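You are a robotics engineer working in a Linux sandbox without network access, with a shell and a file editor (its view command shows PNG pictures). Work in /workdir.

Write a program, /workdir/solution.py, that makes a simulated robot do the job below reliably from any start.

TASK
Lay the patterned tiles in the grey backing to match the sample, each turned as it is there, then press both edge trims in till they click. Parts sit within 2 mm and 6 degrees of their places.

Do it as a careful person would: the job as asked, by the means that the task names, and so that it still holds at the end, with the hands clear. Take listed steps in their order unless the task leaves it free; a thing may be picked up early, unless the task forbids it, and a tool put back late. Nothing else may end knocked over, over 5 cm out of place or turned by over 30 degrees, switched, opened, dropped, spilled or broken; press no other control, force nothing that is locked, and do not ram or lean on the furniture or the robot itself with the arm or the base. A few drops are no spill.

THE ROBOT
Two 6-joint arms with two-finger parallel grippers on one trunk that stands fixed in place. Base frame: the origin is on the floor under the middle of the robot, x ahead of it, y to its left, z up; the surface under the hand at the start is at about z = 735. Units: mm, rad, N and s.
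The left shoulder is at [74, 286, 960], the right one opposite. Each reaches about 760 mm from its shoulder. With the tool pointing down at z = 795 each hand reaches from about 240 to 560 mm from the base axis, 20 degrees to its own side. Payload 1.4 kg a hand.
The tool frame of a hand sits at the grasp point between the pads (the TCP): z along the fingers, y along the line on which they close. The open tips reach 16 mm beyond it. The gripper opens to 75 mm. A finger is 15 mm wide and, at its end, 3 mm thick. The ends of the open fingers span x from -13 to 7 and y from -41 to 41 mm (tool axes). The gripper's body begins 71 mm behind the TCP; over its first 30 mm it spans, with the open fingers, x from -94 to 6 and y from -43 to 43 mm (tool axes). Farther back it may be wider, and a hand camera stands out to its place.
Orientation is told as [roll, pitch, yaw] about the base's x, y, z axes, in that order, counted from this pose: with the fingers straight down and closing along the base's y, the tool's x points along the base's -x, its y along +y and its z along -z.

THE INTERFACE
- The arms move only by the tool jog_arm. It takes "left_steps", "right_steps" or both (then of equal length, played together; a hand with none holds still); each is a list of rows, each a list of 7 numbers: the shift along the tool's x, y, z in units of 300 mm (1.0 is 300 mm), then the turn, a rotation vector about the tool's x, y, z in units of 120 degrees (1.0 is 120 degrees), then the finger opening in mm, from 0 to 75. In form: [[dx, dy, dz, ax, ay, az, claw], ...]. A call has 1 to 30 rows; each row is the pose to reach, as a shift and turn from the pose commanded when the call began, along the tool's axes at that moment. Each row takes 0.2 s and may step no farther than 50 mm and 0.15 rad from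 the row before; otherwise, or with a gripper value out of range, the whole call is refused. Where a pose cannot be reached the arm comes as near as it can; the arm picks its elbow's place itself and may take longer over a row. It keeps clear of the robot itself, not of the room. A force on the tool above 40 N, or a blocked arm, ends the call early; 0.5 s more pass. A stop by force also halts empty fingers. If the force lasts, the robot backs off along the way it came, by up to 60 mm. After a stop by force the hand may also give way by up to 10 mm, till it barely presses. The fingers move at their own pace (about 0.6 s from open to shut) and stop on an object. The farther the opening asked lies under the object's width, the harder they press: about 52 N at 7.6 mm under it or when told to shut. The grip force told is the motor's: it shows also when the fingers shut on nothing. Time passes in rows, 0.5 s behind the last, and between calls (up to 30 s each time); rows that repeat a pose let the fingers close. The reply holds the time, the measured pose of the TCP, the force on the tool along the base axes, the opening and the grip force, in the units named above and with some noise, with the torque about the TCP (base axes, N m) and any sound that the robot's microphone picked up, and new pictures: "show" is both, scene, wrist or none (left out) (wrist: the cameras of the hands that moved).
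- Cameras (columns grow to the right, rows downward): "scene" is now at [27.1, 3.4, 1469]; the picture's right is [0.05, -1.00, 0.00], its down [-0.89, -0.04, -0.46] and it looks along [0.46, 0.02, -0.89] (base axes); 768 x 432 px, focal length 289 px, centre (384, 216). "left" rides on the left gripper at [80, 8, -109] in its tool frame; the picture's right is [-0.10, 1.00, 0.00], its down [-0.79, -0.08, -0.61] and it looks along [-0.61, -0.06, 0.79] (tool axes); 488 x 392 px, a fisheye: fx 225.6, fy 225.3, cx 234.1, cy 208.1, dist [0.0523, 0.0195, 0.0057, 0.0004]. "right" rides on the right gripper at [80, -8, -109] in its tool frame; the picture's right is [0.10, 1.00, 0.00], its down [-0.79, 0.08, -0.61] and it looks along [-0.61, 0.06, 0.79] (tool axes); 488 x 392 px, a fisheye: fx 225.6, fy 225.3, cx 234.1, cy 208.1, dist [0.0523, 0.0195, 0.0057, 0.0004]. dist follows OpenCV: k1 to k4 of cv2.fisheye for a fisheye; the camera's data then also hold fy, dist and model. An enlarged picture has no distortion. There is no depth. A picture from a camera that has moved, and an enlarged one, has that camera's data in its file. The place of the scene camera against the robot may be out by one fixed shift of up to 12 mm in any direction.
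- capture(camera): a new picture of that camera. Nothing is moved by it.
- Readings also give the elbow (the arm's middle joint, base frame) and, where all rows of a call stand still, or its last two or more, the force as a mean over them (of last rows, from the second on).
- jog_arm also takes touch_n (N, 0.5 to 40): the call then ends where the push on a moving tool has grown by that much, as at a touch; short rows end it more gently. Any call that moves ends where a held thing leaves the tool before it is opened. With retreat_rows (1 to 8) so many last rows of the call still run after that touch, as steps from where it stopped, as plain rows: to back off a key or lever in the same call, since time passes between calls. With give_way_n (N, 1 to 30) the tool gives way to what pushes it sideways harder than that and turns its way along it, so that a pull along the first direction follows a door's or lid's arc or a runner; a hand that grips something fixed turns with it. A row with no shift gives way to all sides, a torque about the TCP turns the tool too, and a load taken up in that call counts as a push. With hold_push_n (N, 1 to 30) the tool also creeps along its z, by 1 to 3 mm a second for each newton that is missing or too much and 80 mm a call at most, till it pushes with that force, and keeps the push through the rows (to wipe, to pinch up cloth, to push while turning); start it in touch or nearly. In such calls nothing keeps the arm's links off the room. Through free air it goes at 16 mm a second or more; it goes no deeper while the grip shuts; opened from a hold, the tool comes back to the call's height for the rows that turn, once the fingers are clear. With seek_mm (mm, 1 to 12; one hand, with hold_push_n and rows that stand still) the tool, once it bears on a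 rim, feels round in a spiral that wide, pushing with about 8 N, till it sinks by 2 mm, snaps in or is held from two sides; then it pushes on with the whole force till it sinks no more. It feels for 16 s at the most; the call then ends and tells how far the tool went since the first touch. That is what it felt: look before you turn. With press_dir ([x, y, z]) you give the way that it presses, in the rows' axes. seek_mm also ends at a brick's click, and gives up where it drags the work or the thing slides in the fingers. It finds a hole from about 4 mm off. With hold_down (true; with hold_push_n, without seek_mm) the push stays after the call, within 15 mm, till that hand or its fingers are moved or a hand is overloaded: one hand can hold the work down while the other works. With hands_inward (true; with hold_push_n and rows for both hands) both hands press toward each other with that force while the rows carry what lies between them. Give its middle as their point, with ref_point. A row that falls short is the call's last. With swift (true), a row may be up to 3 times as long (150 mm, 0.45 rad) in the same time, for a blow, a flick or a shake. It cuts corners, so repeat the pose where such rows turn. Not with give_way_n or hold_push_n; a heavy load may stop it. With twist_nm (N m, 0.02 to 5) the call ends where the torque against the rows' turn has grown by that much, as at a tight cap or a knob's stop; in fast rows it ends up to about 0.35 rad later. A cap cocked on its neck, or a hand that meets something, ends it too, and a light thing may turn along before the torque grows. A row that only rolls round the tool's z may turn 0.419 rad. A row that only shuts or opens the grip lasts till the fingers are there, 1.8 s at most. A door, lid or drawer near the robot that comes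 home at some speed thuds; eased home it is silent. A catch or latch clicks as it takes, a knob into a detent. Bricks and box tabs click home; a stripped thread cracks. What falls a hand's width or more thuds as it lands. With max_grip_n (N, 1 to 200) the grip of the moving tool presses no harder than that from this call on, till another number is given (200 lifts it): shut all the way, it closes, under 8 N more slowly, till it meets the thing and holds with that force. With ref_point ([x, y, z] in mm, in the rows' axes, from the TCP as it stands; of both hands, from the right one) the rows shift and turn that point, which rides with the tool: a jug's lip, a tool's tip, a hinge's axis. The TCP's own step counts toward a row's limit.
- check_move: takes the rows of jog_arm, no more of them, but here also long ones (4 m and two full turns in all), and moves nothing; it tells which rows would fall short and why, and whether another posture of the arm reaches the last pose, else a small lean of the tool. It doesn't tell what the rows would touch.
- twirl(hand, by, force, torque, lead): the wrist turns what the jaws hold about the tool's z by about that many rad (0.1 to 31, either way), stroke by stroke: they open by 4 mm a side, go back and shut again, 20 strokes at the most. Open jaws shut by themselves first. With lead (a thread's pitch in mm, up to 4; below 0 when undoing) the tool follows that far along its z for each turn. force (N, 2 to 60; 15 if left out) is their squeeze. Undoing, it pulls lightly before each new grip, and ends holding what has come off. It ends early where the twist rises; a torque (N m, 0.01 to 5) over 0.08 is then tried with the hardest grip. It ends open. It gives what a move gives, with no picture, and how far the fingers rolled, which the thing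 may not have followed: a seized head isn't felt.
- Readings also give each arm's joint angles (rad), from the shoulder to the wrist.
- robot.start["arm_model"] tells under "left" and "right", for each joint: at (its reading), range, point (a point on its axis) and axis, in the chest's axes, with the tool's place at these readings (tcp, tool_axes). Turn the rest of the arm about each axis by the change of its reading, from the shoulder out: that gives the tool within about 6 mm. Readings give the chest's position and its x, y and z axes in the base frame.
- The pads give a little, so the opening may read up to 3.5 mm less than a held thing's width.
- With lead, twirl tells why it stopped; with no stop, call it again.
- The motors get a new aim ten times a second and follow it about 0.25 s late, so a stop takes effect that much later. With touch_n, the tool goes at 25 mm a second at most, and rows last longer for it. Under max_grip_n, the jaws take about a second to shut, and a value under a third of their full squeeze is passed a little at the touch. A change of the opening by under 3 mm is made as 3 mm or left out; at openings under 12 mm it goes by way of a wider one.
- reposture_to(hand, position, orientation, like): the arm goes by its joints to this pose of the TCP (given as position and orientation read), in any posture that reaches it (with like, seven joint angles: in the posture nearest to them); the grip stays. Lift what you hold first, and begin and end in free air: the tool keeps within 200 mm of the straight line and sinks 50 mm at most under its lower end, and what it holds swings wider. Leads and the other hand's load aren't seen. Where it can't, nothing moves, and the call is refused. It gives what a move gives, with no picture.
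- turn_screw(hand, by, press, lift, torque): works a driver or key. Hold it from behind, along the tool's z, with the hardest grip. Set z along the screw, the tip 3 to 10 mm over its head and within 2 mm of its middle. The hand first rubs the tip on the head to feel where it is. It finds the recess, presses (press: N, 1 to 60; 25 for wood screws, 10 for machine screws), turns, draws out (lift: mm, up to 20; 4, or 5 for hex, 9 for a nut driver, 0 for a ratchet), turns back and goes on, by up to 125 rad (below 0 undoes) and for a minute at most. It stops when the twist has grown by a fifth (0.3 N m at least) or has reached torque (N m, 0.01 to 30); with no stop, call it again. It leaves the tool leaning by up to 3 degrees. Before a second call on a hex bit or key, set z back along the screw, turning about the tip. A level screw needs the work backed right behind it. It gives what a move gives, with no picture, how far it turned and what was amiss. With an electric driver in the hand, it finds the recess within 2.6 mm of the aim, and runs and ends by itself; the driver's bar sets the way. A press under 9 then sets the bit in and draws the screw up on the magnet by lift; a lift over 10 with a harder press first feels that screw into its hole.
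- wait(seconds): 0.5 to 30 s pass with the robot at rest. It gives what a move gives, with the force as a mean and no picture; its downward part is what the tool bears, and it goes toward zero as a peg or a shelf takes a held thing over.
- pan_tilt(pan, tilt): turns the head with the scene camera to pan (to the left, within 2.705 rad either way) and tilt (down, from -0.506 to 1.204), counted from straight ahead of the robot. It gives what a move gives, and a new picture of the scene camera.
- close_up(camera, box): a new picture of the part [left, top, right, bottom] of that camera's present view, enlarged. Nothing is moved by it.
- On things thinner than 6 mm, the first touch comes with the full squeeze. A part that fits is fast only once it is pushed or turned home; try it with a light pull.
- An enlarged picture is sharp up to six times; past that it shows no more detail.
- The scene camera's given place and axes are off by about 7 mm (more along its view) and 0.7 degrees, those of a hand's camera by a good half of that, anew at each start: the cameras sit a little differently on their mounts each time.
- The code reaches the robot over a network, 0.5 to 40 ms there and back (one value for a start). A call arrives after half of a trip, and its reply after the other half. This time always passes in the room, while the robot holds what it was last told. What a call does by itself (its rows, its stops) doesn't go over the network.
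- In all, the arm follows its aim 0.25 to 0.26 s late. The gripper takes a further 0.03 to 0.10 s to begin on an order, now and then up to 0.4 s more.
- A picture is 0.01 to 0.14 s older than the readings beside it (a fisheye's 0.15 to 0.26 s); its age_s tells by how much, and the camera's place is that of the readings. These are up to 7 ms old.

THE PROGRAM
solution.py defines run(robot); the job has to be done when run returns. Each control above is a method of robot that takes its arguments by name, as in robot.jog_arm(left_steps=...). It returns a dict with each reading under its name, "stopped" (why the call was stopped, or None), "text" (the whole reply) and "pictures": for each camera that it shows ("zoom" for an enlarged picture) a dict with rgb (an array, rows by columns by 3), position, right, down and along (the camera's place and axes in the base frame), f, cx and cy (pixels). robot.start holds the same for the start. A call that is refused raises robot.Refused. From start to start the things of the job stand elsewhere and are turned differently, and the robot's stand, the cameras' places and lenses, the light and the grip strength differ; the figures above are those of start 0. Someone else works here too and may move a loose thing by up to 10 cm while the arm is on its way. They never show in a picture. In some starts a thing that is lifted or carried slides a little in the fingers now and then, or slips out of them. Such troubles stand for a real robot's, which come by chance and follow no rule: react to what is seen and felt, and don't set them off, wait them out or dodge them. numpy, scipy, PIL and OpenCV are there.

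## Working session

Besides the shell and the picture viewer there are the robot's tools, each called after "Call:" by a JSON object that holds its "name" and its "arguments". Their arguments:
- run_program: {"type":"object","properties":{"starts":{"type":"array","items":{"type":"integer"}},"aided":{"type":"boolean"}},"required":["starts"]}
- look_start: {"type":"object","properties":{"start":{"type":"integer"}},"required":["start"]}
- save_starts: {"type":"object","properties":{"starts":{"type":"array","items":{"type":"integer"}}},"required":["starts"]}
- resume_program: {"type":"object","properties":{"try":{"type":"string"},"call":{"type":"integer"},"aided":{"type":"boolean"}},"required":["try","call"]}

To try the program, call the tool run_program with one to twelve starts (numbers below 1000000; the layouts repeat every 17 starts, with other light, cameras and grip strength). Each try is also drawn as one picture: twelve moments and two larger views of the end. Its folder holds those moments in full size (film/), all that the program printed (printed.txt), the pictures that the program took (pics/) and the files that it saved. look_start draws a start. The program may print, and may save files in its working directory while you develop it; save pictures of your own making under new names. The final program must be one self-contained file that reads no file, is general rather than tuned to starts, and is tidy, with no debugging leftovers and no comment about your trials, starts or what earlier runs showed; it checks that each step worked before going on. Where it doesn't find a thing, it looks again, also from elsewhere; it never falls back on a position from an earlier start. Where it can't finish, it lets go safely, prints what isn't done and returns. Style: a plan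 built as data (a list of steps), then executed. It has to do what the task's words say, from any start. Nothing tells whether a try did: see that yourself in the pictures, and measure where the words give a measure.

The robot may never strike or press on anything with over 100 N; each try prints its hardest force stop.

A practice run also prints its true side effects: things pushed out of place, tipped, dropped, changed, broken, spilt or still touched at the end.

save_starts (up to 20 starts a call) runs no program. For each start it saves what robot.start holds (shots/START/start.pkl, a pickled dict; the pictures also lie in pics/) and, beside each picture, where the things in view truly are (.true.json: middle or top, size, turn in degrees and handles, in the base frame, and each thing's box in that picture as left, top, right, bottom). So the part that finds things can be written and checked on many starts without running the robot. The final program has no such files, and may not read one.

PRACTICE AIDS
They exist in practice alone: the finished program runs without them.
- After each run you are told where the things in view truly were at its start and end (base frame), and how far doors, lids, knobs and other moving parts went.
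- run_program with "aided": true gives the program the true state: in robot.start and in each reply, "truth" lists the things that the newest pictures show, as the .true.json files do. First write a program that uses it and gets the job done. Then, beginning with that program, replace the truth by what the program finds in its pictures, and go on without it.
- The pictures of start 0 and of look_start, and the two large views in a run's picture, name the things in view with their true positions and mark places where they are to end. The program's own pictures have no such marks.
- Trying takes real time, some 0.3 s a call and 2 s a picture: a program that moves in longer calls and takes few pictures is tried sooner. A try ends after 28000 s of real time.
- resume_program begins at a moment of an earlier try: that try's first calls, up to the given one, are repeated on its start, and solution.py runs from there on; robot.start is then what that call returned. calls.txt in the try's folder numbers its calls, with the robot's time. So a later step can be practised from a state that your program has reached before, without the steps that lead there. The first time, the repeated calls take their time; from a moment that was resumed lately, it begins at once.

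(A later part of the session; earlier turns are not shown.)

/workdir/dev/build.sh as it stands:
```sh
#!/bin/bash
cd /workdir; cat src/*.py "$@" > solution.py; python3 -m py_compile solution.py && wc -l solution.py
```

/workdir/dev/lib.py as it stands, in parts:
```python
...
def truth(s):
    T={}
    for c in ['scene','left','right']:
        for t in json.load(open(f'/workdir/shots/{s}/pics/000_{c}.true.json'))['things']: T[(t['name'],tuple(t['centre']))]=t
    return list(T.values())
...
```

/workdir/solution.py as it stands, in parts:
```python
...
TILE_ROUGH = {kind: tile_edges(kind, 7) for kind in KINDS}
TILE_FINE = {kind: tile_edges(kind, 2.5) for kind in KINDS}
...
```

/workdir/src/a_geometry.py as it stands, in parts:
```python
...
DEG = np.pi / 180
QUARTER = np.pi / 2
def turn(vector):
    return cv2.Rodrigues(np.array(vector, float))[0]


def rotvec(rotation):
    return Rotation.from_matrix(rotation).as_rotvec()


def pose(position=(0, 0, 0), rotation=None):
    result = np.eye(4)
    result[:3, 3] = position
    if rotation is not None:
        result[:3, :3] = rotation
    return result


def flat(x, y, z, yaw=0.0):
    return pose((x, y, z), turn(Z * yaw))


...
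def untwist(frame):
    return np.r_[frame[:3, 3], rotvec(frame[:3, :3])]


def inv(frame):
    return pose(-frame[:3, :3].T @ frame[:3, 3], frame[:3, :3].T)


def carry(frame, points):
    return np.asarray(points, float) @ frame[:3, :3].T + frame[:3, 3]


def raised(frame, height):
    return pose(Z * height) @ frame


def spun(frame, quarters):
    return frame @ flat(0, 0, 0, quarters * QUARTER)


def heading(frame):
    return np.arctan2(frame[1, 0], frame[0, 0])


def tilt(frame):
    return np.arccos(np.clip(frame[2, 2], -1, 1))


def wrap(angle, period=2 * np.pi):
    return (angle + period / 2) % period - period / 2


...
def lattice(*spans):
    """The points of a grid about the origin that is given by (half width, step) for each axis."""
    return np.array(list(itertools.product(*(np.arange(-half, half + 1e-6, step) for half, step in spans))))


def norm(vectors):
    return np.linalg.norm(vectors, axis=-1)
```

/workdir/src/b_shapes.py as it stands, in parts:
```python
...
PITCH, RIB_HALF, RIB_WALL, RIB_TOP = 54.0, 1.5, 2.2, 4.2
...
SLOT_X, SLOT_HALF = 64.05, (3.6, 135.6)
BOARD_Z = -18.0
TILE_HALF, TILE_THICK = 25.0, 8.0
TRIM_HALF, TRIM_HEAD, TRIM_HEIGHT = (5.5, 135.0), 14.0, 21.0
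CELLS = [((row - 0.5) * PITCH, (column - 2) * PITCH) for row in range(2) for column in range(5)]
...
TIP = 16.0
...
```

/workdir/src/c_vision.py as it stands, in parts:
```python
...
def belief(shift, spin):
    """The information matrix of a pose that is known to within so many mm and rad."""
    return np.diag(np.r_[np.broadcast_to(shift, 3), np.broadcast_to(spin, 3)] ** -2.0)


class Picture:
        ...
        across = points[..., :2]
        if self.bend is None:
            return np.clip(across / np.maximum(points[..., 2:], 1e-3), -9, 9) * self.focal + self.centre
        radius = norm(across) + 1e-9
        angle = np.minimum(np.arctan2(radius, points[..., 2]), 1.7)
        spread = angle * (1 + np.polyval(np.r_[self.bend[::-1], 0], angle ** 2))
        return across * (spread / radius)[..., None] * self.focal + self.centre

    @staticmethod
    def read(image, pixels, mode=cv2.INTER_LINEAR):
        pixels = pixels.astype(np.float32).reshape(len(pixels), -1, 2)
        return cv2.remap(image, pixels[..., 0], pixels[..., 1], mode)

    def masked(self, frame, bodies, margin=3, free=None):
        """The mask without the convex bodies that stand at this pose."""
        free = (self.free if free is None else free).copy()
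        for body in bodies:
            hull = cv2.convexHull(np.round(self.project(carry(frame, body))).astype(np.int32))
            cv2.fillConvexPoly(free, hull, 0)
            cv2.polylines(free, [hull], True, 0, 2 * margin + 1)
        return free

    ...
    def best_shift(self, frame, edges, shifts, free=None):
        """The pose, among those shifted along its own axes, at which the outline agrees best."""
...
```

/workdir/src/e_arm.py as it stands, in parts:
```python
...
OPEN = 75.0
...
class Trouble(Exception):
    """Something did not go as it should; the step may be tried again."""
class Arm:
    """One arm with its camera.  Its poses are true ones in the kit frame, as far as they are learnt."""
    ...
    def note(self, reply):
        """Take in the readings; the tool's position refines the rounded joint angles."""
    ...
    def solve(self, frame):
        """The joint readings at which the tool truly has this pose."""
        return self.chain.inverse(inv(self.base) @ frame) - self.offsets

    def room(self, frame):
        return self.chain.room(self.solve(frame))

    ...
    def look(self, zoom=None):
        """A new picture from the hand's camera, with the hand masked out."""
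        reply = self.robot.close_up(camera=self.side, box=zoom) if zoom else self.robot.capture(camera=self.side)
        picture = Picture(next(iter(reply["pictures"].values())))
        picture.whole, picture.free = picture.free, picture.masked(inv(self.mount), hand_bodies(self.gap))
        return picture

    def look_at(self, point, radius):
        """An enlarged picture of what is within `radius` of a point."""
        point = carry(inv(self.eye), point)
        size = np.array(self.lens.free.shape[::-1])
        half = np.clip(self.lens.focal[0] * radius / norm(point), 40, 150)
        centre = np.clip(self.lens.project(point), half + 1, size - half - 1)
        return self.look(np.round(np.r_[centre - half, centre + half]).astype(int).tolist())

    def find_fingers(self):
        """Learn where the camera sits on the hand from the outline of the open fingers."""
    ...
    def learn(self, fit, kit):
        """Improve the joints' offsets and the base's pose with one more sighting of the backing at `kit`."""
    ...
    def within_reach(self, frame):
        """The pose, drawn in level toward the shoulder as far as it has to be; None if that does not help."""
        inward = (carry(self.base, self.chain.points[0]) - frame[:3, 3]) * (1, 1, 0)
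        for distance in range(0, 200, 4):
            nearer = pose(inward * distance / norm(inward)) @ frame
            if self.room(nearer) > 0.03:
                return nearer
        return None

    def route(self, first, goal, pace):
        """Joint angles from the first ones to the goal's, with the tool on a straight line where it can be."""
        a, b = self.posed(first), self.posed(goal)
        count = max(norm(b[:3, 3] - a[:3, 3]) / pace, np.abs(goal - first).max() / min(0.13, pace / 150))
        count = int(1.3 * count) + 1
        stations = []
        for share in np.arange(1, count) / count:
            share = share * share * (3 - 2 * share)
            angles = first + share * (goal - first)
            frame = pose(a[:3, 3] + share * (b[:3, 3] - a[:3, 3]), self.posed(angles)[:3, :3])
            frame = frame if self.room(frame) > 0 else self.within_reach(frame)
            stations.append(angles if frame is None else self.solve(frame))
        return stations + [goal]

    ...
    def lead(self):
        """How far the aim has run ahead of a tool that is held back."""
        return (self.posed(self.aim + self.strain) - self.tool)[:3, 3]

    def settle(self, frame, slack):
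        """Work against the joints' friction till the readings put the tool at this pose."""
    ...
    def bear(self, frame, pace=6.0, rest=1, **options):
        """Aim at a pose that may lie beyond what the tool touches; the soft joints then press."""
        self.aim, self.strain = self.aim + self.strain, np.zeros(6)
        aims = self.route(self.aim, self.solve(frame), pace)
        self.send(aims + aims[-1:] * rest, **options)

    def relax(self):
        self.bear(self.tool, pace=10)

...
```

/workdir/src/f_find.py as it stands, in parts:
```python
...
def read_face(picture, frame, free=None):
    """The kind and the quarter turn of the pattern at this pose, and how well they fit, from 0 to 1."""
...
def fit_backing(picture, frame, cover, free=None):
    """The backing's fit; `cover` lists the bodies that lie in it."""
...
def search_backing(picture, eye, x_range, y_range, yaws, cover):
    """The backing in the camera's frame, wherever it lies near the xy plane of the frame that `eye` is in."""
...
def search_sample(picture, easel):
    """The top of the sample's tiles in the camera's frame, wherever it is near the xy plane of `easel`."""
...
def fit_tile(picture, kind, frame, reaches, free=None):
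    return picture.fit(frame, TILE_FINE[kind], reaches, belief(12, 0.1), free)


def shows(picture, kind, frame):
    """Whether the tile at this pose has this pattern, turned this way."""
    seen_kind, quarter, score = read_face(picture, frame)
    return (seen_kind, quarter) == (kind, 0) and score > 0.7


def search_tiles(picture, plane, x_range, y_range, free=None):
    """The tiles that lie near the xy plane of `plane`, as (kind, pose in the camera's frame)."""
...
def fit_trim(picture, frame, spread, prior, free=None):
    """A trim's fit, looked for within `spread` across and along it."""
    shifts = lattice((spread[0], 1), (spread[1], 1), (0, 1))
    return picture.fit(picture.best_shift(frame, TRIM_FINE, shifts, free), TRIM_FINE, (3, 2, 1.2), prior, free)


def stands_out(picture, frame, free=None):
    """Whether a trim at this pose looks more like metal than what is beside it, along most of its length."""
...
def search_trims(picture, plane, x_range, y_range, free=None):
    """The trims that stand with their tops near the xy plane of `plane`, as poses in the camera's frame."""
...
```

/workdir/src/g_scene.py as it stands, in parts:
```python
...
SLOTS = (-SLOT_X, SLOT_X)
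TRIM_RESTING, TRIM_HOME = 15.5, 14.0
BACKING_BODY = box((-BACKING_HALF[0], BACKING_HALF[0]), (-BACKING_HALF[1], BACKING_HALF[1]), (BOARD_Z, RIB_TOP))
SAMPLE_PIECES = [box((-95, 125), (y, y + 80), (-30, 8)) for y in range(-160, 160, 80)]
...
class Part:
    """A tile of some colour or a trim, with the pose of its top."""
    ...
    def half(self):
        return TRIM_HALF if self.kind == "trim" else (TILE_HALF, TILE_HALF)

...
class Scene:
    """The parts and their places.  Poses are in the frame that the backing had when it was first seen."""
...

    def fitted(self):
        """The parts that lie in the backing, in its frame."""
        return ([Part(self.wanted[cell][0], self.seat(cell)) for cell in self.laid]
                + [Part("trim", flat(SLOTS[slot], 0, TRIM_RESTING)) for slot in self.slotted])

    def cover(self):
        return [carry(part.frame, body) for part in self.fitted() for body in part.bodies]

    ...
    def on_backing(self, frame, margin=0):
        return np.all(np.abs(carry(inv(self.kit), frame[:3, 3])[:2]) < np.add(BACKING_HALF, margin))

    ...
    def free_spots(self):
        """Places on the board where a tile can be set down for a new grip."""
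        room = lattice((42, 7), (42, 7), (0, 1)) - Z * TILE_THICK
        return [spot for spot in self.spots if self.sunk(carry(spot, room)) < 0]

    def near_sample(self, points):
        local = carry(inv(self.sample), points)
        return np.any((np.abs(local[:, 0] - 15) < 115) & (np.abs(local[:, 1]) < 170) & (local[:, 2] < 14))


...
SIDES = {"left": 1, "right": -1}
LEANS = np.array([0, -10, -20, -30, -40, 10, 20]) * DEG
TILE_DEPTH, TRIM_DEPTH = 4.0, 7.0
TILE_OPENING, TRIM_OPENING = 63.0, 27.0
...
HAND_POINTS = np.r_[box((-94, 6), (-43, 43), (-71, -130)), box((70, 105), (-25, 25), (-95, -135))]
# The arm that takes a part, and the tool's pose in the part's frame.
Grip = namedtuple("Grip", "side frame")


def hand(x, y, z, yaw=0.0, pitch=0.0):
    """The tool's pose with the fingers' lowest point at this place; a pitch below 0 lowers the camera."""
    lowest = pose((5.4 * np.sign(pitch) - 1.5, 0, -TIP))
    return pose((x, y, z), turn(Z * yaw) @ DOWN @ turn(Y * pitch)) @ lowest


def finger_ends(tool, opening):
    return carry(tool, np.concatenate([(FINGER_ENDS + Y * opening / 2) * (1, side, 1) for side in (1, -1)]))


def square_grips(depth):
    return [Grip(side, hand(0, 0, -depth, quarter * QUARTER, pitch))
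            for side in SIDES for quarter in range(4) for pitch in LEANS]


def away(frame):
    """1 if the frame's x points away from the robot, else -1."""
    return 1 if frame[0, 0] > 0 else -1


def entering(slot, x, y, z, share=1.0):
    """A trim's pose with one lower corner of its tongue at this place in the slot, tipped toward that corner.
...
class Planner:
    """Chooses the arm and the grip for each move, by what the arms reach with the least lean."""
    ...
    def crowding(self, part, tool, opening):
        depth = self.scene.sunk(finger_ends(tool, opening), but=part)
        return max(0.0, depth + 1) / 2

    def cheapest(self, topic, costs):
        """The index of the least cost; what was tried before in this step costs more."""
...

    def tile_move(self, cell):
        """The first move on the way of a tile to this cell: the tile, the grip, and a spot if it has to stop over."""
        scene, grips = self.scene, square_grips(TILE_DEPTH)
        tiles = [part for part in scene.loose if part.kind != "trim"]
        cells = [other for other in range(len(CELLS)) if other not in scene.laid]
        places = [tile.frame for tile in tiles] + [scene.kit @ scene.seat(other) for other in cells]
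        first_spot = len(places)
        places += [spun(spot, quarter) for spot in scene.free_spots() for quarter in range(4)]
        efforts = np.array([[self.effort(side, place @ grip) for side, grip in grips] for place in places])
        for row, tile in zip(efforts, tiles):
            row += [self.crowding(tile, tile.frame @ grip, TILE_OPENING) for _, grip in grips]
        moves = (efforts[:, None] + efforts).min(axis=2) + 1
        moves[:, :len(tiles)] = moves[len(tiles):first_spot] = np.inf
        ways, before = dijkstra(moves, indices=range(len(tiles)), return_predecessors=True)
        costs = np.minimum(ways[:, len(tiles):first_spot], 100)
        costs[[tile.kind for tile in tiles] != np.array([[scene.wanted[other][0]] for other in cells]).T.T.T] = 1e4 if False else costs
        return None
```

```bash
cd /workdir && python3 - <<'EOF'
import re
p='src/b_shapes.py'; s=open(p).read()
s=s.replace("TRIM_HALF, TRIM_HEAD, TRIM_HEIGHT = (5.5, 135.0), 14.0, 21.0","TRIM_HALF, TRIM_HEIGHT, TONGUE_HALF = (5.5, 135.0), 21.0, 3.2")
open(p,'w').write(s)
p='src/g_scene.py'; s=open(p).read()
i=s.index("    def tile_move(self, cell):")
s=s[:i]+'''    def tile_move(self, cell):
        """The next move toward filling this cell; a tile that has strayed onto the backing is cleared first."""
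        scene, grips = self.scene, square_grips(TILE_DEPTH)
        tiles = [part for part in scene.loose if part.kind != "trim"]
        cells = [other for other in range(len(CELLS)) if other not in scene.laid]
        if scene.wanted[cell][0] not in [tile.kind for tile in tiles]:
            raise Trouble(f"no {scene.wanted[cell][0]} tile is to be found")
        places = [tile.frame for tile in tiles] + [scene.kit @ scene.seat(other) for other in cells]
        first_cell, first_spot = len(tiles), len(places)
        places += [spun(spot, quarter) for spot in scene.free_spots() for quarter in range(4)]
        efforts = np.array([[self.effort(side, place @ grip) for side, grip in grips] for place in places])
        for row, tile in zip(efforts, tiles):
            row += [self.crowding(tile, tile.frame @ grip, TILE_OPENING) for _, grip in grips]
        moves = (efforts[:, None] + efforts).min(axis=2) + 1
        moves[:, :first_cell] = moves[first_cell:first_spot] = np.inf
        ways, before = dijkstra(moves, indices=range(first_cell), return_predecessors=True)
        unlike = np.array([[tile.kind != scene.wanted[other][0] for other in cells] for tile in tiles])
        costs = np.minimum(ways[:, first_cell:first_spot], 50) + 200 * unlike - 100 * np.equal(cells, cell)
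        pairs = [pair for pair in zip(*linear_sum_assignment(costs)) if not unlike[pair]]
        source, column = max(pairs, key=lambda pair: (scene.on_backing(places[pair[0]]), cells[pair[1]] == cell))
        stop = first_cell + column
        while before[source, stop] not in (source, NO_WAY):
            stop = before[source, stop]
        grip = grips[self.cheapest("carry a tile", efforts[source] + efforts[stop])]
        return TileMove(tiles[source], grip, cells[column], places[stop] if stop >= first_spot else None)

    def trim_move(self, slot):
        """The trim for a slot and the grip on it: off its middle, so that the camera sees its near end."""
        scene, moves, costs = self.scene, [], []
        trims = [part for part in scene.loose if part.kind == "trim"]
        for trim, side, flip, offset, pitch in itertools.product(trims, SIDES, (0, 2), (45, 65), LEANS[:4]):
            place, square = spun(trim.frame, flip), hand(0, offset, 0, -QUARTER, pitch)
            groove = scene.groove(scene.kit, slot, away(place))
            cost = self.effort(side, raised(groove, TRIM_RESTING - TRIM_DEPTH) @ square, (0, 20))
            cost += self.effort(side, entering(groove, 0, TRIM_HALF[1], -TRIM_DEPTH) @ square, (0, 40))
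            for roll in np.arange(0, 31, 2) * DEG if np.isfinite(cost) else ():
                grip = pose(-Z * TRIM_DEPTH, turn(-Y * roll * away(place))) @ square
                effort = self.effort(side, place @ grip)
                if np.isfinite(effort):
                    moves.append(TrimMove(trim, flip, Grip(side, grip), pose(-Z * TRIM_DEPTH) @ square))
                    costs.append(cost + effort + 6 * roll + offset / 100 + self.crowding(trim, place @ grip, TRIM_OPENING))
                    break
        return moves[self.cheapest("carry a trim", costs)]
'''
s=s.replace('''Grip = namedtuple("Grip", "side frame")
''','''Grip = namedtuple("Grip", "side frame")
# A tile goes to its cell, or to a spot on the board where no one grip serves for the whole way.
TileMove = namedtuple("TileMove", "tile grip cell spot")
# A trim's frame is flipped by so many quarter turns; once lifted, it lies square between the fingers.
TrimMove = namedtuple("TrimMove", "trim flip grip square")
NO_WAY = -9999
''')
s=s.replace('''    def fitted(self):''','''    @staticmethod
    def groove(kit, slot, sense=1):
        """The middle of a slot's mouth, with x pointing away from the robot (1) or toward it (-1)."""
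        return spun(kit @ flat(SLOTS[slot], 0, 0), 1 - sense)

    def fitted(self):''')
s=s.replace("TRIM_RESTING, TRIM_HOME = 15.5, 14.0","TRIM_RESTING = 15.5")
open(p,'w').write(s)
EOF
cat > src/h_job.py <<'EOF'


# ---------------------------------------------------------------- looking about

CLEAR = 32.0
PARKED = (230.0, 420.0, 985.0)
KIT_HEIGHT = 765.0
EASEL = pose((280, 0, 73), turn(-Y * 50 * DEG))

# Where the left hand goes to look: x, y, z of its fingertips, yaw and pitch in degrees.  The right one mirrors it.
FIRST_VIEWS = [(370, 60, 985), (330, 140, 1020), (440, 140, 985), (400, -40, 985), (300, 260, 985)]
SAMPLE_VIEWS = [(10, 20, 190, 0, -50), (70, 20, 170, 0, -60), (40, 80, 170, -15, -50), (-40, 40, 220, 0, -45)]
SURVEY_VIEWS = [(-40, 60, 135), (-60, 50, 115, 40), (-40, 150, 95, -80), (0, 215, 135), (120, 90, 135, -75, -15)]
SEARCH_VIEWS = [(x, y, 135, yaw) for yaw in (-75, 0) for x in (-130, 10, 150) for y in (60, 290)]
CHECK_VIEWS = [(20, 20, 90), (0, 70, 80, -60), (-20, 40, 110, 30)]


def view(side, x, y, z, yaw=0, pitch=0):
    return hand(x, y * SIDES[side], z, yaw * SIDES[side] * DEG, pitch * DEG)


@dataclass
class Load:
    """What an arm carries: the part as it lay, its pose in the tool's frame, and the move that it is on."""
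    arm: Arm
    part: Part
    in_hand: np.ndarray
    move: tuple

    @property
    def held(self):
        return -3.5 < self.arm.gap - 2 * self.part.half[0] < 3


class Lookout:
    """Takes the arms about, one at a time, and keeps the scene up to date with their cameras."""

    def __init__(self, robot):
        self.arms = {side: Arm(robot, side) for side in SIDES}
        self.scene = Scene()
        self.planner = Planner(self.arms, self.scene)
        self.out, self.load, self.lost = list(SIDES), None, None

    def travel(self, arm, goal, height=CLEAR, opening=None):
        """Rise, cross over all that is on the board, and come down at the goal."""
        rise, over = (raised(frame, max(0.0, height + TIP - frame[2, 3])) for frame in (arm.tool, goal))
        if rise[2, 3] > arm.tool[2, 3] + 3:
            arm.move(arm.within_reach(rise), pace=12)
        arm.move(*([arm.within_reach(over)] if over[2, 3] > goal[2, 3] + 3 else []), goal, opening=opening)

    def park(self, side):
        arm = self.arms[side]
        self.travel(arm, arm.base @ view(side, *PARKED), 60, OPEN)
        self.out.remove(side)

    def use(self, side):
        """This arm, with the other one out of its way."""
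        for other in set(self.out) - {side}:
            self.park(other)
        self.out = [side]
        return self.arms[side]

    def visit(self, side, frame):
        """Take a hand to a viewpoint, or as near to it as it reaches; None where it cannot go."""
        frame = self.arms[side].within_reach(frame)
        if self.arms[side].room(frame) < 0 or self.scene.near_sample(carry(frame, HAND_POINTS)):
            return None
        arm = self.use(side)
        self.travel(arm, frame, 60, OPEN)
        return arm

    def unhidden(self, arm, picture):
        """The picture's mask without the load and the loose parts on the backing."""
        parts = [part for part in self.scene.loose if self.scene.on_backing(part.frame, 30)]
        parts += [Part(self.load.part.kind, arm.tool @ self.load.in_hand)] if self.load else []
        free = picture.free
        for part in parts:
            free = picture.masked(inv(arm.eye) @ part.frame, part.bodies, 3, free)
        return free

    def glimpse_backing(self, arm, picture, guess):
        """The backing's fit, if it is about at the guess."""
        fit = fit_backing(picture, inv(arm.eye) @ guess, self.scene.cover(), self.unhidden(arm, picture))
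        return fit if fit.support > 0.72 and fit.count > 100 else None

    def see_backing(self, arm, guess):
        fit = self.glimpse_backing(arm, arm.look(), guess)
        if fit is None:
            raise Trouble("the backing is not where it was")
        return arm.eye @ fit.frame

    def track_backing(self, arm, picture):
        """Where this arm finds the backing, wherever it has got to; the sighting also teaches the arm."""
        scene = self.scene
        fit = self.glimpse_backing(arm, picture, scene.kit)
        if fit is None:
            picture.free = self.unhidden(arm, picture)
            fit = search_backing(picture, inv(scene.kit) @ arm.eye, (-210, 210), (-290, 290),
                                 np.arange(-30, 31, 3) * DEG, scene.cover())
        if fit is None:
            return None
        seen = arm.eye @ fit.frame
        shift = untwist(inv(scene.kit) @ seen)
        if len(arm.sightings) > 3 and (norm(shift[:2]) > 15 or abs(shift[5]) > 3 * DEG):
            scene.kit = flat(*seen[:2, 3], 0, heading(seen))
        else:
            arm.learn(fit, scene.kit)
        return arm.eye @ fit.frame

    def find_backing(self, arm):
        kit = self.track_backing(arm, arm.look())
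        if kit is None:
            raise Trouble("the backing is not to be seen from here")
        return kit

    def scan(self, arm):
        """Note the loose parts that this hand's camera shows."""
        scene, picture = self.scene, arm.look()
        kit = self.track_backing(arm, picture)
        eye = arm.eye if kit is None else scene.kit @ inv(kit) @ arm.eye
        missing, plane = scene.missing(), inv(eye)
        ranges = [np.clip(eye[axis, 3] + np.array([-330, 330]), -half, half) for axis, half in enumerate((290, 490))]
        free = picture.masked(plane @ scene.sample, SAMPLE_PIECES)
        if set(missing) - {"trim"}:
            for kind, frame in search_tiles(picture, plane, *ranges, free):
                if tilt(eye @ frame) < 20 * DEG and -32 < (eye @ frame)[2, 3] < 30 and norm(frame[:3, 3]) < 420:
                    scene.note(Part(kind, eye @ frame))
        if "trim" in missing:
            free = picture.masked(plane @ scene.kit, [BACKING_BODY], 0, free)
            for frame in search_trims(picture, plane @ pose(Z * (BOARD_Z + TRIM_HEIGHT)), *ranges, free):
                scene.note(Part("trim", eye @ frame))

    def search(self):
        """Look for the parts that are missing: first where one was lost, then all over the board."""
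        views = [(side, view(side, *place)) for side in SIDES for place in SEARCH_VIEWS]
        if self.lost is not None:
            side, (x, y) = self.lost
            views[:0] = [(side, view(side, x, y * SIDES[side], 120, yaw)) for yaw in (0, -75, 40)]
        for side, frame in views:
            if not self.scene.missing():
                break
            if arm := self.visit(side, frame):
                self.scan(arm)
        self.lost = None

    def miss(self, arm, part, why):
        """Strike a part that is not where it was thought to be."""
        self.scene.loose = [other for other in self.scene.loose if other is not part]
        self.lost = arm.side, part.frame[:2, 3]
        raise Trouble(why)

    def see_tile(self, arm, kind, guess, spread):
        """A tile's pose from an enlarged picture; None if it is not within `spread` of the guess."""
        picture = arm.look_at(guess[:3, 3], 42 + spread)
        start = picture.best_shift(inv(arm.eye) @ guess, TILE_ROUGH[kind], lattice((spread, 1), (spread, 1), (0, 1)))
        fit = fit_tile(picture, kind, start, (4, 2.5, 1.5, 0.8))
        return arm.eye @ fit.frame if fit.support > 0.65 and shows(picture, kind, fit.frame) else None

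    def locate(self, side):
        """Find the fingers and the backing with one hand's camera."""
        arm = self.arms[side]
        for height, place in itertools.product((0, -40, 40), FIRST_VIEWS):
            if self.visit(side, arm.base @ view(side, *place)) and arm.find_fingers():
                eye = raised(inv(arm.base) @ arm.eye, -KIT_HEIGHT - height)
                if fit := search_backing(arm.look(), eye, (150, 750), (-400, 500), np.arange(-90, 90, 3) * DEG, []):
                    return arm.learn(fit, self.scene.kit)
        raise Trouble(f"the {side} camera does not find the backing")

    def read_sample(self, side):
        """Read each tile's colour and turn off the sample."""
        for place in SAMPLE_VIEWS:
            if arm := self.visit(side, self.scene.kit @ view(side, *place)):
                picture = arm.look()
                frame = search_sample(picture, inv(arm.eye) @ self.scene.kit @ EASEL)
                faces = [] if frame is None else [read_face(picture, frame @ flat(x, y, 0)) for x, y in CELLS]
                if faces and min(score for _, _, score in faces) > 0.75:
                    self.scene.sample, self.scene.wanted = arm.eye @ frame, [face[:2] for face in faces]
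                    return
        raise Trouble("the sample cannot be read")

    def survey(self, side):
        """Look at the backing and the parts from several sides, which also shows how the arm is out of true."""
        for place in SURVEY_VIEWS:
            if arm := self.visit(side, self.scene.kit @ view(side, *place)):
                self.scan(arm)
        if len(self.arms[side].sightings) < 4:
            raise Trouble(f"the {side} camera has seen too little of the backing")

    def find_parts(self):
        self.search()
        if missing := self.scene.missing():
            raise Trouble("not found: " + ", ".join(missing.elements()))


# ---------------------------------------------------------------- the work

TILE_CORNERS = lattice((TILE_HALF, 2 * TILE_HALF), (TILE_HALF, 2 * TILE_HALF), (0, 1))
PRESS_LIMIT = 35.0

# A trim's way into its slot.  Given the tongue's near corner, `aim` tells where that corner goes next and how
# much of the lean is left; given that corner, the tongue under the grip and the far corner, `done` tells when to go on.
Stage = namedtuple("Stage", "aim done rounds")
ENTRY = [
    Stage(lambda near: (-3.4 if near[2] < 1.5 else -2.0, 132.5, max(near[2] - 3.5, -4.5), 1.0),
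          lambda near, held, far: near[0] < -2 and near[2] < -3, 7),
    Stage(lambda near: (-3.2, 136.8, -4.5, 0.5), lambda near, held, far: near[1] > 134.2, 4),
    Stage(lambda near: (-3.2, 135.8, -8.5, 0.0), lambda near, held, far: held[2] < -4.8 and far[2] < -4, 5),
]


def corner_misses(frame, goal):
    """How far the corners of a tile's top are from where they would be at the goal, along the goal's axes."""
    return carry(inv(goal) @ frame, TILE_CORNERS) - TILE_CORNERS


class Job(Lookout):
    """The steps that handle the parts."""

    def close_on(self, arm, part, move, in_hand, opening, squeeze):
        """Shut the fingers on a part and lift it."""
        arm.grip(opening, squeeze)
        load = Load(arm, part, in_hand, move)
        if not load.held:
            self.miss(arm, part, f"the fingers did not get hold of the {part.kind} part")
        self.scene.loose.remove(part)
        self.load = load
        arm.move(arm.within_reach(raised(arm.tool, 35)), pace=7)

    def let_go(self, opening):
        arm, self.load = self.load.arm, None
        arm.grip(opening)

    def take_tile(self, move):
        tile, (side, grip) = move.tile, move.grip
        arm, frame = self.use(side), tile.frame
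        if tilt(frame) < 6 * DEG:
            frame = flat(*frame[:3, 3], heading(frame))
        self.travel(arm, raised(frame @ grip, 28), opening=TILE_OPENING)
        for height, spread in ((28, 16), (10, 6), (0, 4), (0, 3), (0, 3), (0, 3)):
            if height < 28:
                arm.move(raised(frame @ grip, height), pace=7)
                arm.settle(raised(frame @ grip, height), 0.6 + height / 8)
            frame = self.see_tile(arm, tile.kind, frame, spread)
            if frame is None:
                self.miss(arm, tile, f"the {tile.kind} tile is not where it was")
            error = untwist(inv(frame @ grip) @ arm.tool)
            if norm(error[:2]) < 2 and abs(error[2]) < 0.8 and norm(error[3:]) < 1.5 * DEG:
                return self.close_on(arm, tile, move, inv(arm.tool) @ frame, 40, 25)
        raise Trouble(f"the fingers do not get round the {tile.kind} tile")

    def see_held_tile(self):
        load, arm = self.load, self.load.arm
        frame = self.see_tile(arm, load.part.kind, arm.tool @ load.in_hand, 6)
        if frame is None:
            raise Trouble("the tile is not to be seen between the fingers")
        load.in_hand = inv(arm.tool) @ frame

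    def put_tile(self, cell):
        """Hold the tile just over its cell, with the fingertips above its neighbours, and let it drop in."""
        load, arm, seat = self.load, self.load.arm, self.scene.seat(cell)
        self.travel(arm, raised(self.scene.kit @ seat, 22) @ inv(load.in_hand))
        self.see_held_tile()
        kit = self.find_backing(arm)
        if norm((kit @ seat - arm.tool @ load.in_hand)[:2, 3]) > 12:
            self.travel(arm, raised(kit @ seat, 22) @ inv(load.in_hand))
            kit = self.find_backing(arm)
        for attempt in range(7):
            depth = -finger_ends(inv(load.in_hand), arm.gap)[:, 2].min()
            goal = raised(seat, max(RIB_TOP + 0.8, depth + 1.5))
            if attempt == 0:
                arm.move(raised(kit @ goal, 1.5) @ inv(load.in_hand), pace=6)
            arm.settle(kit @ goal @ inv(load.in_hand), 0.45)
            self.see_held_tile()
            kit = self.see_backing(arm, kit)
            misses = np.abs(corner_misses(arm.tool @ load.in_hand, kit @ goal))
            if misses[:, :2].max() < 0.75 + 0.08 * attempt and misses[:, 2].max() < 1.5:
                break
        else:
            raise Trouble("the tile does not come to rest over its cell")
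        self.let_go(57)
        self.seat_tile(arm, cell, kit)

    def seat_tile(self, arm, cell, kit):
        """Check that a tile lies flat in its cell; if it rides on a rib, slide it in with the fingertips."""
        scene, seat, kind = self.scene, self.scene.seat(cell), self.scene.wanted[cell][0]
        for _ in range(4):
            arm.move(raised(arm.tool, max(0.0, 22 + TIP - arm.tool[2, 3])), pace=7)
            arm.grip(OPEN)
            scene.laid.add(cell)
            fit = self.glimpse_backing(arm, arm.look(), kit)
            scene.laid.remove(cell)
            kit = kit if fit is None else arm.eye @ fit.frame
            frame = self.see_tile(arm, kind, kit @ seat, 8)
            if frame is None:
                self.miss(arm, Part(kind, kit @ seat), f"the {kind} tile is not in its cell")
            misses = corner_misses(frame, kit @ seat)
            if np.abs(misses[:, :2]).max() < 1.6 and np.ptp(misses[:, 2]) < 1.6 and misses[:, 2].mean() < 1.5:
                return scene.laid.add(cell)
            self.nudge(arm, frame, kit @ seat)
        self.miss(arm, Part(kind, frame), f"the {kind} tile does not go into its cell")

    def nudge(self, arm, frame, seat):
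        """Press two fingertips lightly on a tile and draw it to its seat."""
        touch = pose(frame[:3, 3] - carry(arm.tool, (1.5, 0, TIP))) @ arm.tool
        arm.move(raised(touch, 6), pace=7, opening=24)
        arm.settle(raised(touch, 3), 0.8)
        arm.edge(raised(touch, -6), pace=3)
        goal = flat(*seat[:3, 3], heading(seat)) @ inv(flat(*frame[:3, 3], heading(frame))) @ arm.tool
        for _ in range(4):
            if norm((goal - arm.tool)[:2, 3]) > 0.5:
                arm.edge(raised(goal, arm.tool[2, 3] - goal[2, 3]), pace=2)
        arm.relax()

    def set_down(self, frame, opening):
        """Let go of the load just over this pose on the board."""
        load, arm = self.load, self.load.arm
        self.travel(arm, raised(frame, 22) @ inv(load.in_hand))
        kit = self.track_backing(arm, arm.look())
        goal = raised(frame if kit is None else kit @ inv(self.scene.kit) @ frame, 2.5) @ inv(load.in_hand)
        arm.move(goal, pace=6)
        arm.settle(goal, 1.2)
        self.let_go(opening)
        self.scene.loose.append(Part(load.part.kind, frame))

    def lay_tile(self, cell):
        """Fill one cell of the backing as the sample shows it."""
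        for _ in range(5):
            if cell in self.scene.laid:
                return
            if self.load is None:
                self.search()
                self.take_tile(self.planner.tile_move(cell))
            move = self.load.move
            if move.spot is None:
                self.put_tile(move.cell)
            else:
                self.set_down(move.spot, TILE_OPENING)
        raise Trouble("no tile gets to the cell")

    def check_tiles(self):
        """See that every cell shows what the sample shows, and lay anew what does not."""
        scene, doubtful = self.scene, set(range(len(CELLS)))
        for cell in sorted(doubtful - scene.laid):
            self.lay_tile(cell)
        for side, place in itertools.product(sorted(SIDES, key=lambda side: side not in self.out), CHECK_VIEWS):
            if doubtful and (arm := self.visit(side, scene.kit @ view(side, *place))):
                picture = arm.look()
                kit = self.track_backing(arm, picture)
                for cell in list(doubtful) if kit is not None else ():
                    kind, seat = scene.wanted[cell][0], inv(arm.eye) @ kit @ scene.seat(cell)
                    fit = picture.fit(seat, TILE_FINE[kind], (3, 2, 1.2), belief((3, 3, 0.3), (0.005, 0.005, 0.1)))
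                    if fit.support > 0.7 and shows(picture, kind, seat) and np.abs(corner_misses(fit.frame, seat)).max() < 2:
                        doubtful.remove(cell)
        for cell in doubtful:
            side, grip = self.planner.touch(scene.kit @ scene.seat(cell))
            arm = self.use(side)
            self.travel(arm, raised(scene.kit @ scene.seat(cell) @ grip, 25), opening=OPEN)
            kit = self.find_backing(arm)
            scene.laid.remove(cell)
            self.seat_tile(arm, cell, kit)

    def take_trim(self, move):
        trim, (side, grip), scene = move.trim, move.grip, self.scene
        arm, place = self.use(side), spun(trim.frame, move.flip)
        self.travel(arm, arm.within_reach(raised(place @ grip, 45)), opening=OPEN)
        for height, spread in ((14, (14, 24)), (0, (4, 5))):
            picture = arm.look()
            kit = self.track_backing(arm, picture)
            board = np.eye(4) if kit is None else kit @ inv(scene.kit)
            fit = fit_trim(picture, inv(arm.eye) @ board @ place, spread, STANDING_TRIM)
            if fit.support < 0.55 or not stands_out(picture, fit.frame):
                self.miss(arm, trim, "the trim is not where it was")
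            frame = arm.eye @ fit.frame
            place = flat(*(inv(board) @ frame)[:2, 3], place[2, 3], heading(inv(board) @ frame))
            arm.move(raised(board @ place @ grip, height), pace=8, opening=TRIM_OPENING)
            arm.settle(raised(board @ place @ grip, height), 0.7 + height / 15)
        arm.clicks = 0
        self.close_on(arm, trim, move, inv(move.square), 0, 200)
        self.see_held_trim()

    def see_held_trim(self):
        """Measure how far along its length the trim is held."""
        load, arm = self.load, self.load.arm
        fit = fit_trim(arm.look(), inv(arm.mount) @ load.in_hand, (1, 10), HELD_TRIM)
        if fit.support > 0.5:
            load.in_hand = arm.mount @ fit.frame

    def tongue(self, groove):
        """The held trim's lower edge in a slot's frame: at its near end, under the grip and at its far end."""
        load, sense = self.load, away(groove)
        stations = (TRIM_HALF[1], inv(load.in_hand)[1, 3], -TRIM_HALF[1])
        edge = [(-TONGUE_HALF * sense, y, -TRIM_HEIGHT) for y in stations]
        return carry(inv(groove) @ load.arm.tool @ load.in_hand, edge) * (sense, 1, 1)

    def level_trim(self, slot):
        """Press the trim on the backing's flat rim, so that it is known again how it lies in the fingers."""
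        load, arm = self.load, self.load.arm
        sense = away(arm.tool @ load.in_hand)
        rim = spun(flat(np.sign(SLOTS[slot]) * (SLOT_X + 10.5), 0, TRIM_HEIGHT), 1 - sense)
        self.travel(arm, raised(self.scene.kit @ rim, 20) @ inv(load.in_hand), CLEAR + 20)
        kit = self.find_backing(arm)
        arm.move(raised(kit @ rim, 10) @ inv(load.in_hand), pace=6)
        arm.settle(raised(kit @ rim, 10) @ inv(load.in_hand), 1.0)
        for _ in range(9):
            if arm.lead[2] > -9:
                arm.edge(raised(kit @ rim, (inv(kit) @ arm.tool @ load.in_hand)[2, 3] - TRIM_HEIGHT - 4) @ inv(load.in_hand))
        kit = self.see_backing(arm, kit)
        lying = inv(kit) @ arm.tool @ load.in_hand
        load.in_hand = inv(arm.tool) @ kit @ flat(*lying[:2, 3], TRIM_HEIGHT, heading(lying))
        arm.relax()

    def enter_slot(self, slot):
        """Dip one corner of the tongue into the slot, slide it to the slot's end, and lower the rest."""
        load, arm, scene = self.load, self.load.arm, self.scene
        sense = away(arm.tool @ load.in_hand)

        def tool(kit, *corner):
            return entering(scene.groove(kit, slot, sense), *corner) @ inv(load.in_hand)

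        self.travel(arm, tool(scene.kit, -1.5, 132, 18), CLEAR + 20)
        kit = self.find_backing(arm)
        for _ in range(4):
            arm.move(tool(kit, -1.5, 132, 4), pace=6)
            arm.settle(tool(kit, -1.5, 132, 4), 1.0)
            kit = self.see_backing(arm, kit)
            points = self.tongue(scene.groove(kit, slot, sense))
            if np.all(np.abs(points[0] - (-1.5, 132, 4)) < (1.2, 1.5, 2.0)):
                break
        for stage in ENTRY:
            for _ in range(stage.rounds):
                arm.edge(tool(kit, *stage.aim(points[0])), pace=3)
                kit = self.see_backing(arm, kit)
                points = self.tongue(scene.groove(kit, slot, sense))
                if stage.done(*points) or norm(arm.lead) > 14:
                    break
        if not ENTRY[-1].done(*points):
            raise Trouble("the trim did not go into its slot")

    def insert_trim(self, slot):
        """Stand a trim in one of the backing's slots."""
        if self.load is None:
            self.search()
            self.take_trim(self.planner.trim_move(slot))
        else:
            self.level_trim(slot)
        self.enter_slot(slot)
        arm = self.load.arm
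        self.let_go(17)
        self.scene.slotted.add(slot)
        arm.move(raised(arm.tool, 25), pace=8)

    def press_trim(self, slot):
        """Press on a trim with the shut fingertips till it clicks."""
        scene, top = self.scene, flat(SLOTS[slot], 0, TRIM_RESTING)
        if not any(arm.clicks for arm in self.arms.values()):
            side, grip = self.planner.touch(scene.kit @ top, (0, 20), self.out[0])
            arm = self.use(side)
            self.travel(arm, raised(scene.kit @ top @ grip, 14), opening=0)
            kit = self.find_backing(arm)
            arm.move(raised(kit @ top @ grip, 4), pace=5)
            arm.settle(raised(kit @ top @ grip, 3), 0.7)
            touch = self.see_backing(arm, kit) @ top @ grip
            arm.settle(raised(touch, 1), 0.7)
            unloaded, depth = arm.force[2], 12.0
            while not arm.clicks:
                if arm.force[2] > PRESS_LIMIT or depth > 120 or arm.tool[2, 3] < touch[2, 3] - 10:
                    raise Trouble("the trim did not click")
                arm.bear(raised(touch, -depth))
                depth += np.clip(4 * depth / max(arm.force[2] - unloaded, 1), 3, 12)
            arm.relax()
            arm.move(raised(arm.tool, 20), pace=8)
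        for arm in self.arms.values():
            arm.clicks = 0

    def recover(self):
        """Ease off, see whether the load is still there, and get clear of the board."""
        for arm in (self.arms[side] for side in self.out):
            arm.relax()
            if self.load and not self.load.held:
                self.lost, self.load = (arm.side, arm.tool[:2, 3]), None
            if self.load is None:
                arm.grip(min(OPEN, max(arm.opening, arm.gap + 8 * (arm.gap > arm.opening + 2))))
            arm.move(arm.within_reach(raised(arm.tool, max(5.0, 50 + TIP - arm.tool[2, 3]))), pace=8)

    def withdraw(self):
        """Put back what is still in a hand, and take the hands away."""
        if self.load:
            part, move = self.load.part, self.load.move
            self.set_down(*((spun(part.frame, move.flip), TRIM_OPENING) if part.kind == "trim" else (part.frame, TILE_OPENING)))
        for side in list(self.out):
            self.park(side)
EOF
cat > src/i_plan.py <<'EOF'


# ---------------------------------------------------------------- the plan

Step = namedtuple("Step", "title action arguments tries")

PLAN = [
    Step("find the backing with the left camera", Job.locate, ("left",), 2),
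    Step("read the sample", Job.read_sample, ("left",), 2),
    Step("survey the left side", Job.survey, ("left",), 3),
    Step("find the backing with the right camera", Job.locate, ("right",), 2),
    Step("survey the right side", Job.survey, ("right",), 3),
    Step("find all parts", Job.find_parts, (), 3),
    *(Step(f"lay the tile in row {row + 1}, column {column + 1}", Job.lay_tile, (5 * row + column,), 8)
      for column in range(5) for row in range(2)),
    Step("check the tiles", Job.check_tiles, (), 6),
    Step("stand the near trim in its slot", Job.insert_trim, (0,), 8),
    Step("press the near trim home", Job.press_trim, (0,), 5),
    Step("stand the far trim in its slot", Job.insert_trim, (1,), 8),
    Step("press the far trim home", Job.press_trim, (1,), 5),
    Step("check the finished panel", Job.check_tiles, (), 3),
]
WITHDRAW = Step("take the hands away", Job.withdraw, (), 4)


def perform(job, step, refused):
    """Try a step till it works; whether it did."""
    job.planner.tried.clear()
    for attempt in range(step.tries):
        try:
            if attempt:
                job.recover()
            step.action(job, *step.arguments)
            return True
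        except (Trouble, refused) as trouble:
            print(f"{step.title}: {trouble}")
    return False


def run(robot):
    job, undone = Job(robot), list(PLAN)
    while undone and perform(job, undone[0], robot.Refused):
        undone.pop(0)
    if undone:
        perform(job, Step("get clear", Job.recover, (), 2), robot.Refused)
    if not perform(job, WITHDRAW, robot.Refused):
        undone.append(WITHDRAW)
    print("Not done: " + "; ".join(step.title for step in undone) if undone else "The tiles are laid and both trims have clicked home.")
EOF
python3 - <<'EOF'
p='/workdir/src/e_arm.py'; s=open(p).read()
s=s.replace('''        """The pose, drawn in level toward the shoulder as far as it has to be; None if that does not help."""''','''        """The pose, drawn in level toward the shoulder as far as it has to be, if that helps."""''')
s=s.replace('''                return nearer
        return None
''','''                return nearer
        return frame
''')
s=s.replace("stations.append(angles if frame is None else self.solve(frame))","stations.append(self.solve(frame) if self.room(frame) > 0 else angles)")
open(p,'w').write(s)
p='/workdir/src/g_scene.py'; s=open(p).read()
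s=s.replace('''        local = carry(inv(self.sample), points)
''','''        if self.sample is None:
            return False
        local = carry(inv(self.sample), points)
''')
open(p,'w').write(s)
EOF
dev/build.sh
```

```text
1578 solution.py
```

```bash
cd /workdir && cat > dev/p2.py <<'EOF'
exec(open('/workdir/dev/lib.py').read())
W=[('blue',3),('yellow',1),('green',1),('yellow',2),('blue',2),('yellow',3),('blue',1),('green',3),('blue',0),('yellow',0)]
class R: pass
def mk(s):
    r=R(); r.start=pickle.load(open(f'shots/{s}/start.pkl','rb')); j=Job(r)
    TT=truth(s); b=np.array([t for t in TT if 'backing' in t['name']][0]['centre'])*[1,1,0]+[0,0,765]
    for a in j.arms.values(): a.base=pose(-b)
    T0=truth(11); sc=j.scene; sc.wanted=W; sc.sample=EASEL
    sc.loose=[Part(t['name'].split()[0],flat(*(np.array(t['centre'])-[365,25,761]),(t['yaw']+90*('blue' in t['name']))*DEG)) for t in T0 if 'patterned' in t['name']]
    tr=[Part('trim',flat(*(np.array(t['centre'])-b)[:2],3,wrap((t['yaw']+90)*DEG,np.pi))) for t in TT if 'trim' in t['name']]
    if len(tr)<2: tr=[Part('trim',flat(x,0,3)) for x in(130,175)]
    sc.loose+=tr
    return j,b
def ang(g): 
    return '%s%d'%(g.side[0],round((np.pi-tilt(g.frame))/DEG))
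if __name__=='__main__':
  for s in(0,1,2,3,4,5,6,7,8,9,10):
    j,b=mk(s); sc=j.scene; o=[]; t0=time.time()
    for cell in(0,5,1,6,2,7,3,8,4,9):
        j.planner.tried.clear()
        while cell not in sc.laid:
            m=j.planner.tile_move(cell); sc.loose.remove(m.tile)
            if m.spot is None: sc.laid.add(m.cell)
            else: sc.loose.append(Part(m.tile.kind,m.spot))
            o.append('%d:%s%s'%(m.cell,ang(m.grip),'' if m.spot is None else '>%s'%m.spot[:2,3]))
    t1=time.time()
    for slot in(0,1):
        j.planner.tried.clear()
        m=j.planner.trim_move(slot); sc.loose.remove(m.trim); sc.slotted.add(slot)
        g=j.planner.touch(flat(SLOTS[slot],0,15.5),(0,20),m.grip.side)
        o.append('| x%.0f %s f%d p%.0f r%.0f off%.0f press %s'%(m.trim.frame[0,3],m.grip.side[0],m.flip,(np.pi-tilt(m.square))/DEG,norm(rotvec((m.grip.frame@inv(m.square))[:3,:3]))/DEG,carry(m.square,(0,0,16))[1],ang(g)))
    print(s,b[:2],'%.1f %.1f'%(t1-t0,time.time()-t1),' '.join(o))
    o=[]
    for name,L,base in(('F',FIRST_VIEWS,1),('Sa',SAMPLE_VIEWS,0),('Su',SURVEY_VIEWS,0),('Se',SEARCH_VIEWS,0),('C',CHECK_VIEWS,0)):
      for side in SIDES:
        a=j.arms[side]; q=[]
        for v in L:
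            T=view(side,*v); T=a.base@T if base else T; T2=a.within_reach(T)
            q.append('X' if a.room(T2)<0 else 'S' if sc.near_sample(carry(T2,HAND_POINTS)) else '%.0f'%norm((T2-T)[:3,3]))
        o.append(name+side[0]+':'+','.join(q))
    print('     ',' '.join(o))
EOF
python3 dev/p2.py
```

```text
0 [415.  25.] 3.1 0.2 0:r0 5:r0 1:r0 6:r0 2:r0 7:l10 3:l0 8:l0 4:l0 9:l0 | x-145 l f0 p0 r0 off44 press l0 | x176 r f2 p20 r10 off59 press r20
      Fl:48,X,72,132,0 Fr:48,X,72,132,0 Sal:0,0,0,0 Sar:0,0,0,0 Sul:0,0,0,0,24 Sur:0,0,0,0,40 Sel:0,0,0,0,100,40,0,0,0,0,112,72 Ser:0,0,8,0,124,44,0,0,8,0,132,72 Cl:0,0,0 Cr:24,0,0
1 [365.  75.] 3.7 0.2 0:r0 5:r0 1:r0 6:r0 2:r0 7:l0 3:l0 8:l0 4:l0 9:l0 | x-142 l f0 p0 r0 off44 press l0 | x189 r f2 p10 r0 off58 press l0
      Fl:48,X,72,132,0 Fr:48,X,72,132,0 Sal:0,0,0,0 Sar:0,0,0,0 Sul:0,0,0,0,0 Sur:0,0,0,0,20 Sel:0,0,0,0,32,0,0,0,0,0,48,24 Ser:0,0,4,0,108,4,0,0,0,0,112,28 Cl:0,0,0 Cr:16,0,0
2 [415. 125.] 3.5 0.2 0:r0 5:r10 1:r10 6:l10 2:r30 7:l0 3:l0 8:l0 4:l0 9:l0 | x-163 l f0 p0 r0 off44 press l0 | x133 l f0 p10 r4 off38 press l0
      Fl:48,X,72,132,0 Fr:48,X,72,132,0 Sal:0,0,0,0 Sar:0,0,0,0 Sul:0,0,0,0,0 Sur:32,0,0,0,92 Sel:0,0,0,0,60,44,0,0,0,0,84,84 Ser:0,0,76,0,180,68,0,0,72,0,180,88 Cl:0,0,0 Cr:88,48,32
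3 [465. 125.] 5.8 0.2 0:r10 5:r20 1:r20 6:l20 2:r30>[-130.   70.] 2:l0 7:l0 3:l0 8:l0 4:l0 9:l20 | x130 l f0 p10 r10 off38 press l0 | x194 l f0 p20 r22 off39 press l0
      Fl:48,X,72,132,0 Fr:48,X,72,132,0 Sal:0,0,0,0 Sar:0,0,0,0 Sul:0,0,0,0,48 Sur:68,28,0,16,132 Sel:0,0,0,0,108,92,0,0,0,0,132,132 Ser:20,0,112,0,X,116,8,0,108,0,X,136 Cl:0,0,0 Cr:124,84,68
4 [415.  25.] 5.6 0.2 0:r0 5:r0 1:r0 6:r0 2:r0 7:l10 3:l0 8:l0 4:l0 9:l0 | x130 l f0 p20 r4 off39 press l0 | x193 r f2 p10 r10 off58 press r20
      Fl:48,X,72,132,0 Fr:48,X,72,132,0 Sal:0,0,0,0 Sar:0,0,0,0 Sul:0,0,0,0,24 Sur:0,0,0,0,40 Sel:0,0,0,0,100,40,0,0,0,0,112,72 Ser:0,0,8,0,124,44,0,0,8,0,132,72 Cl:0,0,0 Cr:24,0,0
5 [465.  25.] 5.4 0.2 0:r0 5:r0 1:r0 6:r20 2:l0 7:r30 3:l0 8:l10 4:l0 9:l20 | x130 l f0 p20 r12 off59 press l0 | x175 l f0 p20 r22 off59 press l10
      Fl:48,X,72,132,0 Fr:48,X,72,132,0 Sal:0,0,0,0 Sar:0,0,0,0 Sul:0,0,0,0,68 Sur:8,0,0,0,88 Sel:0,0,20,0,144,88,0,0,28,0,160,120 Ser:0,0,48,0,168,92,0,0,52,0,176,120 Cl:40,0,0 Cr:64,20,8
6 [465. 125.] 5.8 0.2 0:r10 5:r20 1:r20 6:l20 2:r30>[-130.   70.] 2:l0 7:l0 3:l0 8:l0 4:l0 9:l20 | x130 l f0 p10 r10 off38 press l0 | x175 l f0 p10 r20 off38 press l0
      Fl:48,X,72,132,0 Fr:48,X,72,132,0 Sal:0,0,0,0 Sar:0,0,0,0 Sul:0,0,0,0,48 Sur:72,28,0,16,132 Sel:0,0,0,0,108,92,0,0,0,0,132,132 Ser:20,0,112,0,X,116,8,0,108,0,X,136 Cl:0,0,0 Cr:124,84,68
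7 [415. -25.] 5.6 0.2 0:r0 5:r0 1:r0 6:r0 2:l0 7:r10 3:l0 8:l0 4:l0 9:l0 | x130 r f2 p20 r4 off39 press r0 | x175 r f2 p20 r12 off59 press r20
      Fl:48,X,72,132,0 Fr:48,X,72,132,0 Sal:0,0,0,0 Sar:0,0,0,0 Sul:0,0,0,0,40 Sur:0,0,0,0,24 Sel:0,0,8,0,124,44,0,0,8,0,132,72 Ser:0,0,0,0,100,40,0,0,0,0,112,72 Cl:24,0,0 Cr:0,0,0
8 [365.  25.] 5.7 0.2 0:r0 5:r0 1:r0 6:r0 2:r0 7:l0 3:l0 8:l0 4:l0 9:l0 | x130 l f0 p10 r0 off38 press l0 | x175 l f0 p20 r2 off39 press l0
      Fl:48,X,72,132,0 Fr:48,X,72,132,0 Sal:0,0,0,0 Sar:0,0,0,0 Sul:0,0,0,0,0 Sur:0,0,0,0,0 Sel:0,0,0,0,56,0,0,0,0,0,64,20 Ser:0,0,0,0,80,0,0,0,0,0,88,24 Cl:0,0,0 Cr:0,0,0
9 [365. 125.] 5.5 0.2 0:r0 5:r0 1:r0 6:l0 2:r20 7:l0 3:l0 8:l0 4:l0 9:l0 | x130 l f0 p0 r0 off44 press l0 | x175 l f0 p10 r0 off38 press l0
      Fl:48,X,72,132,0 Fr:48,X,72,132,0 Sal:0,0,0,0 Sar:0,0,0,0 Sul:0,0,0,0,0 Sur:0,0,0,0,52 Sel:0,0,0,0,12,0,0,0,0,0,36,36 Ser:0,0,44,0,140,20,0,0,32,0,140,40 Cl:0,0,0 Cr:52,12,0
10 [315. 125.] 5.4 0.2 0:r0 5:r0 1:r0 6:l0 2:r10 7:l10 3:l0 8:l0 4:l0 9:l0 | x130 l f0 p0 r0 off44 press l0 | x175 l f0 p0 r0 off44 press l0
      Fl:48,X,72,132,0 Fr:48,X,72,132,0 Sal:0,0,0,0 Sar:0,0,0,0 Sul:0,0,0,0,0 Sur:0,0,0,0,12 Sel:0,0,0,0,0,0,0,0,0,0,0,0 Ser:0,0,16,0,104,0,0,0,0,0,100,0 Cl:0,0,0 Cr:20,0,0
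```

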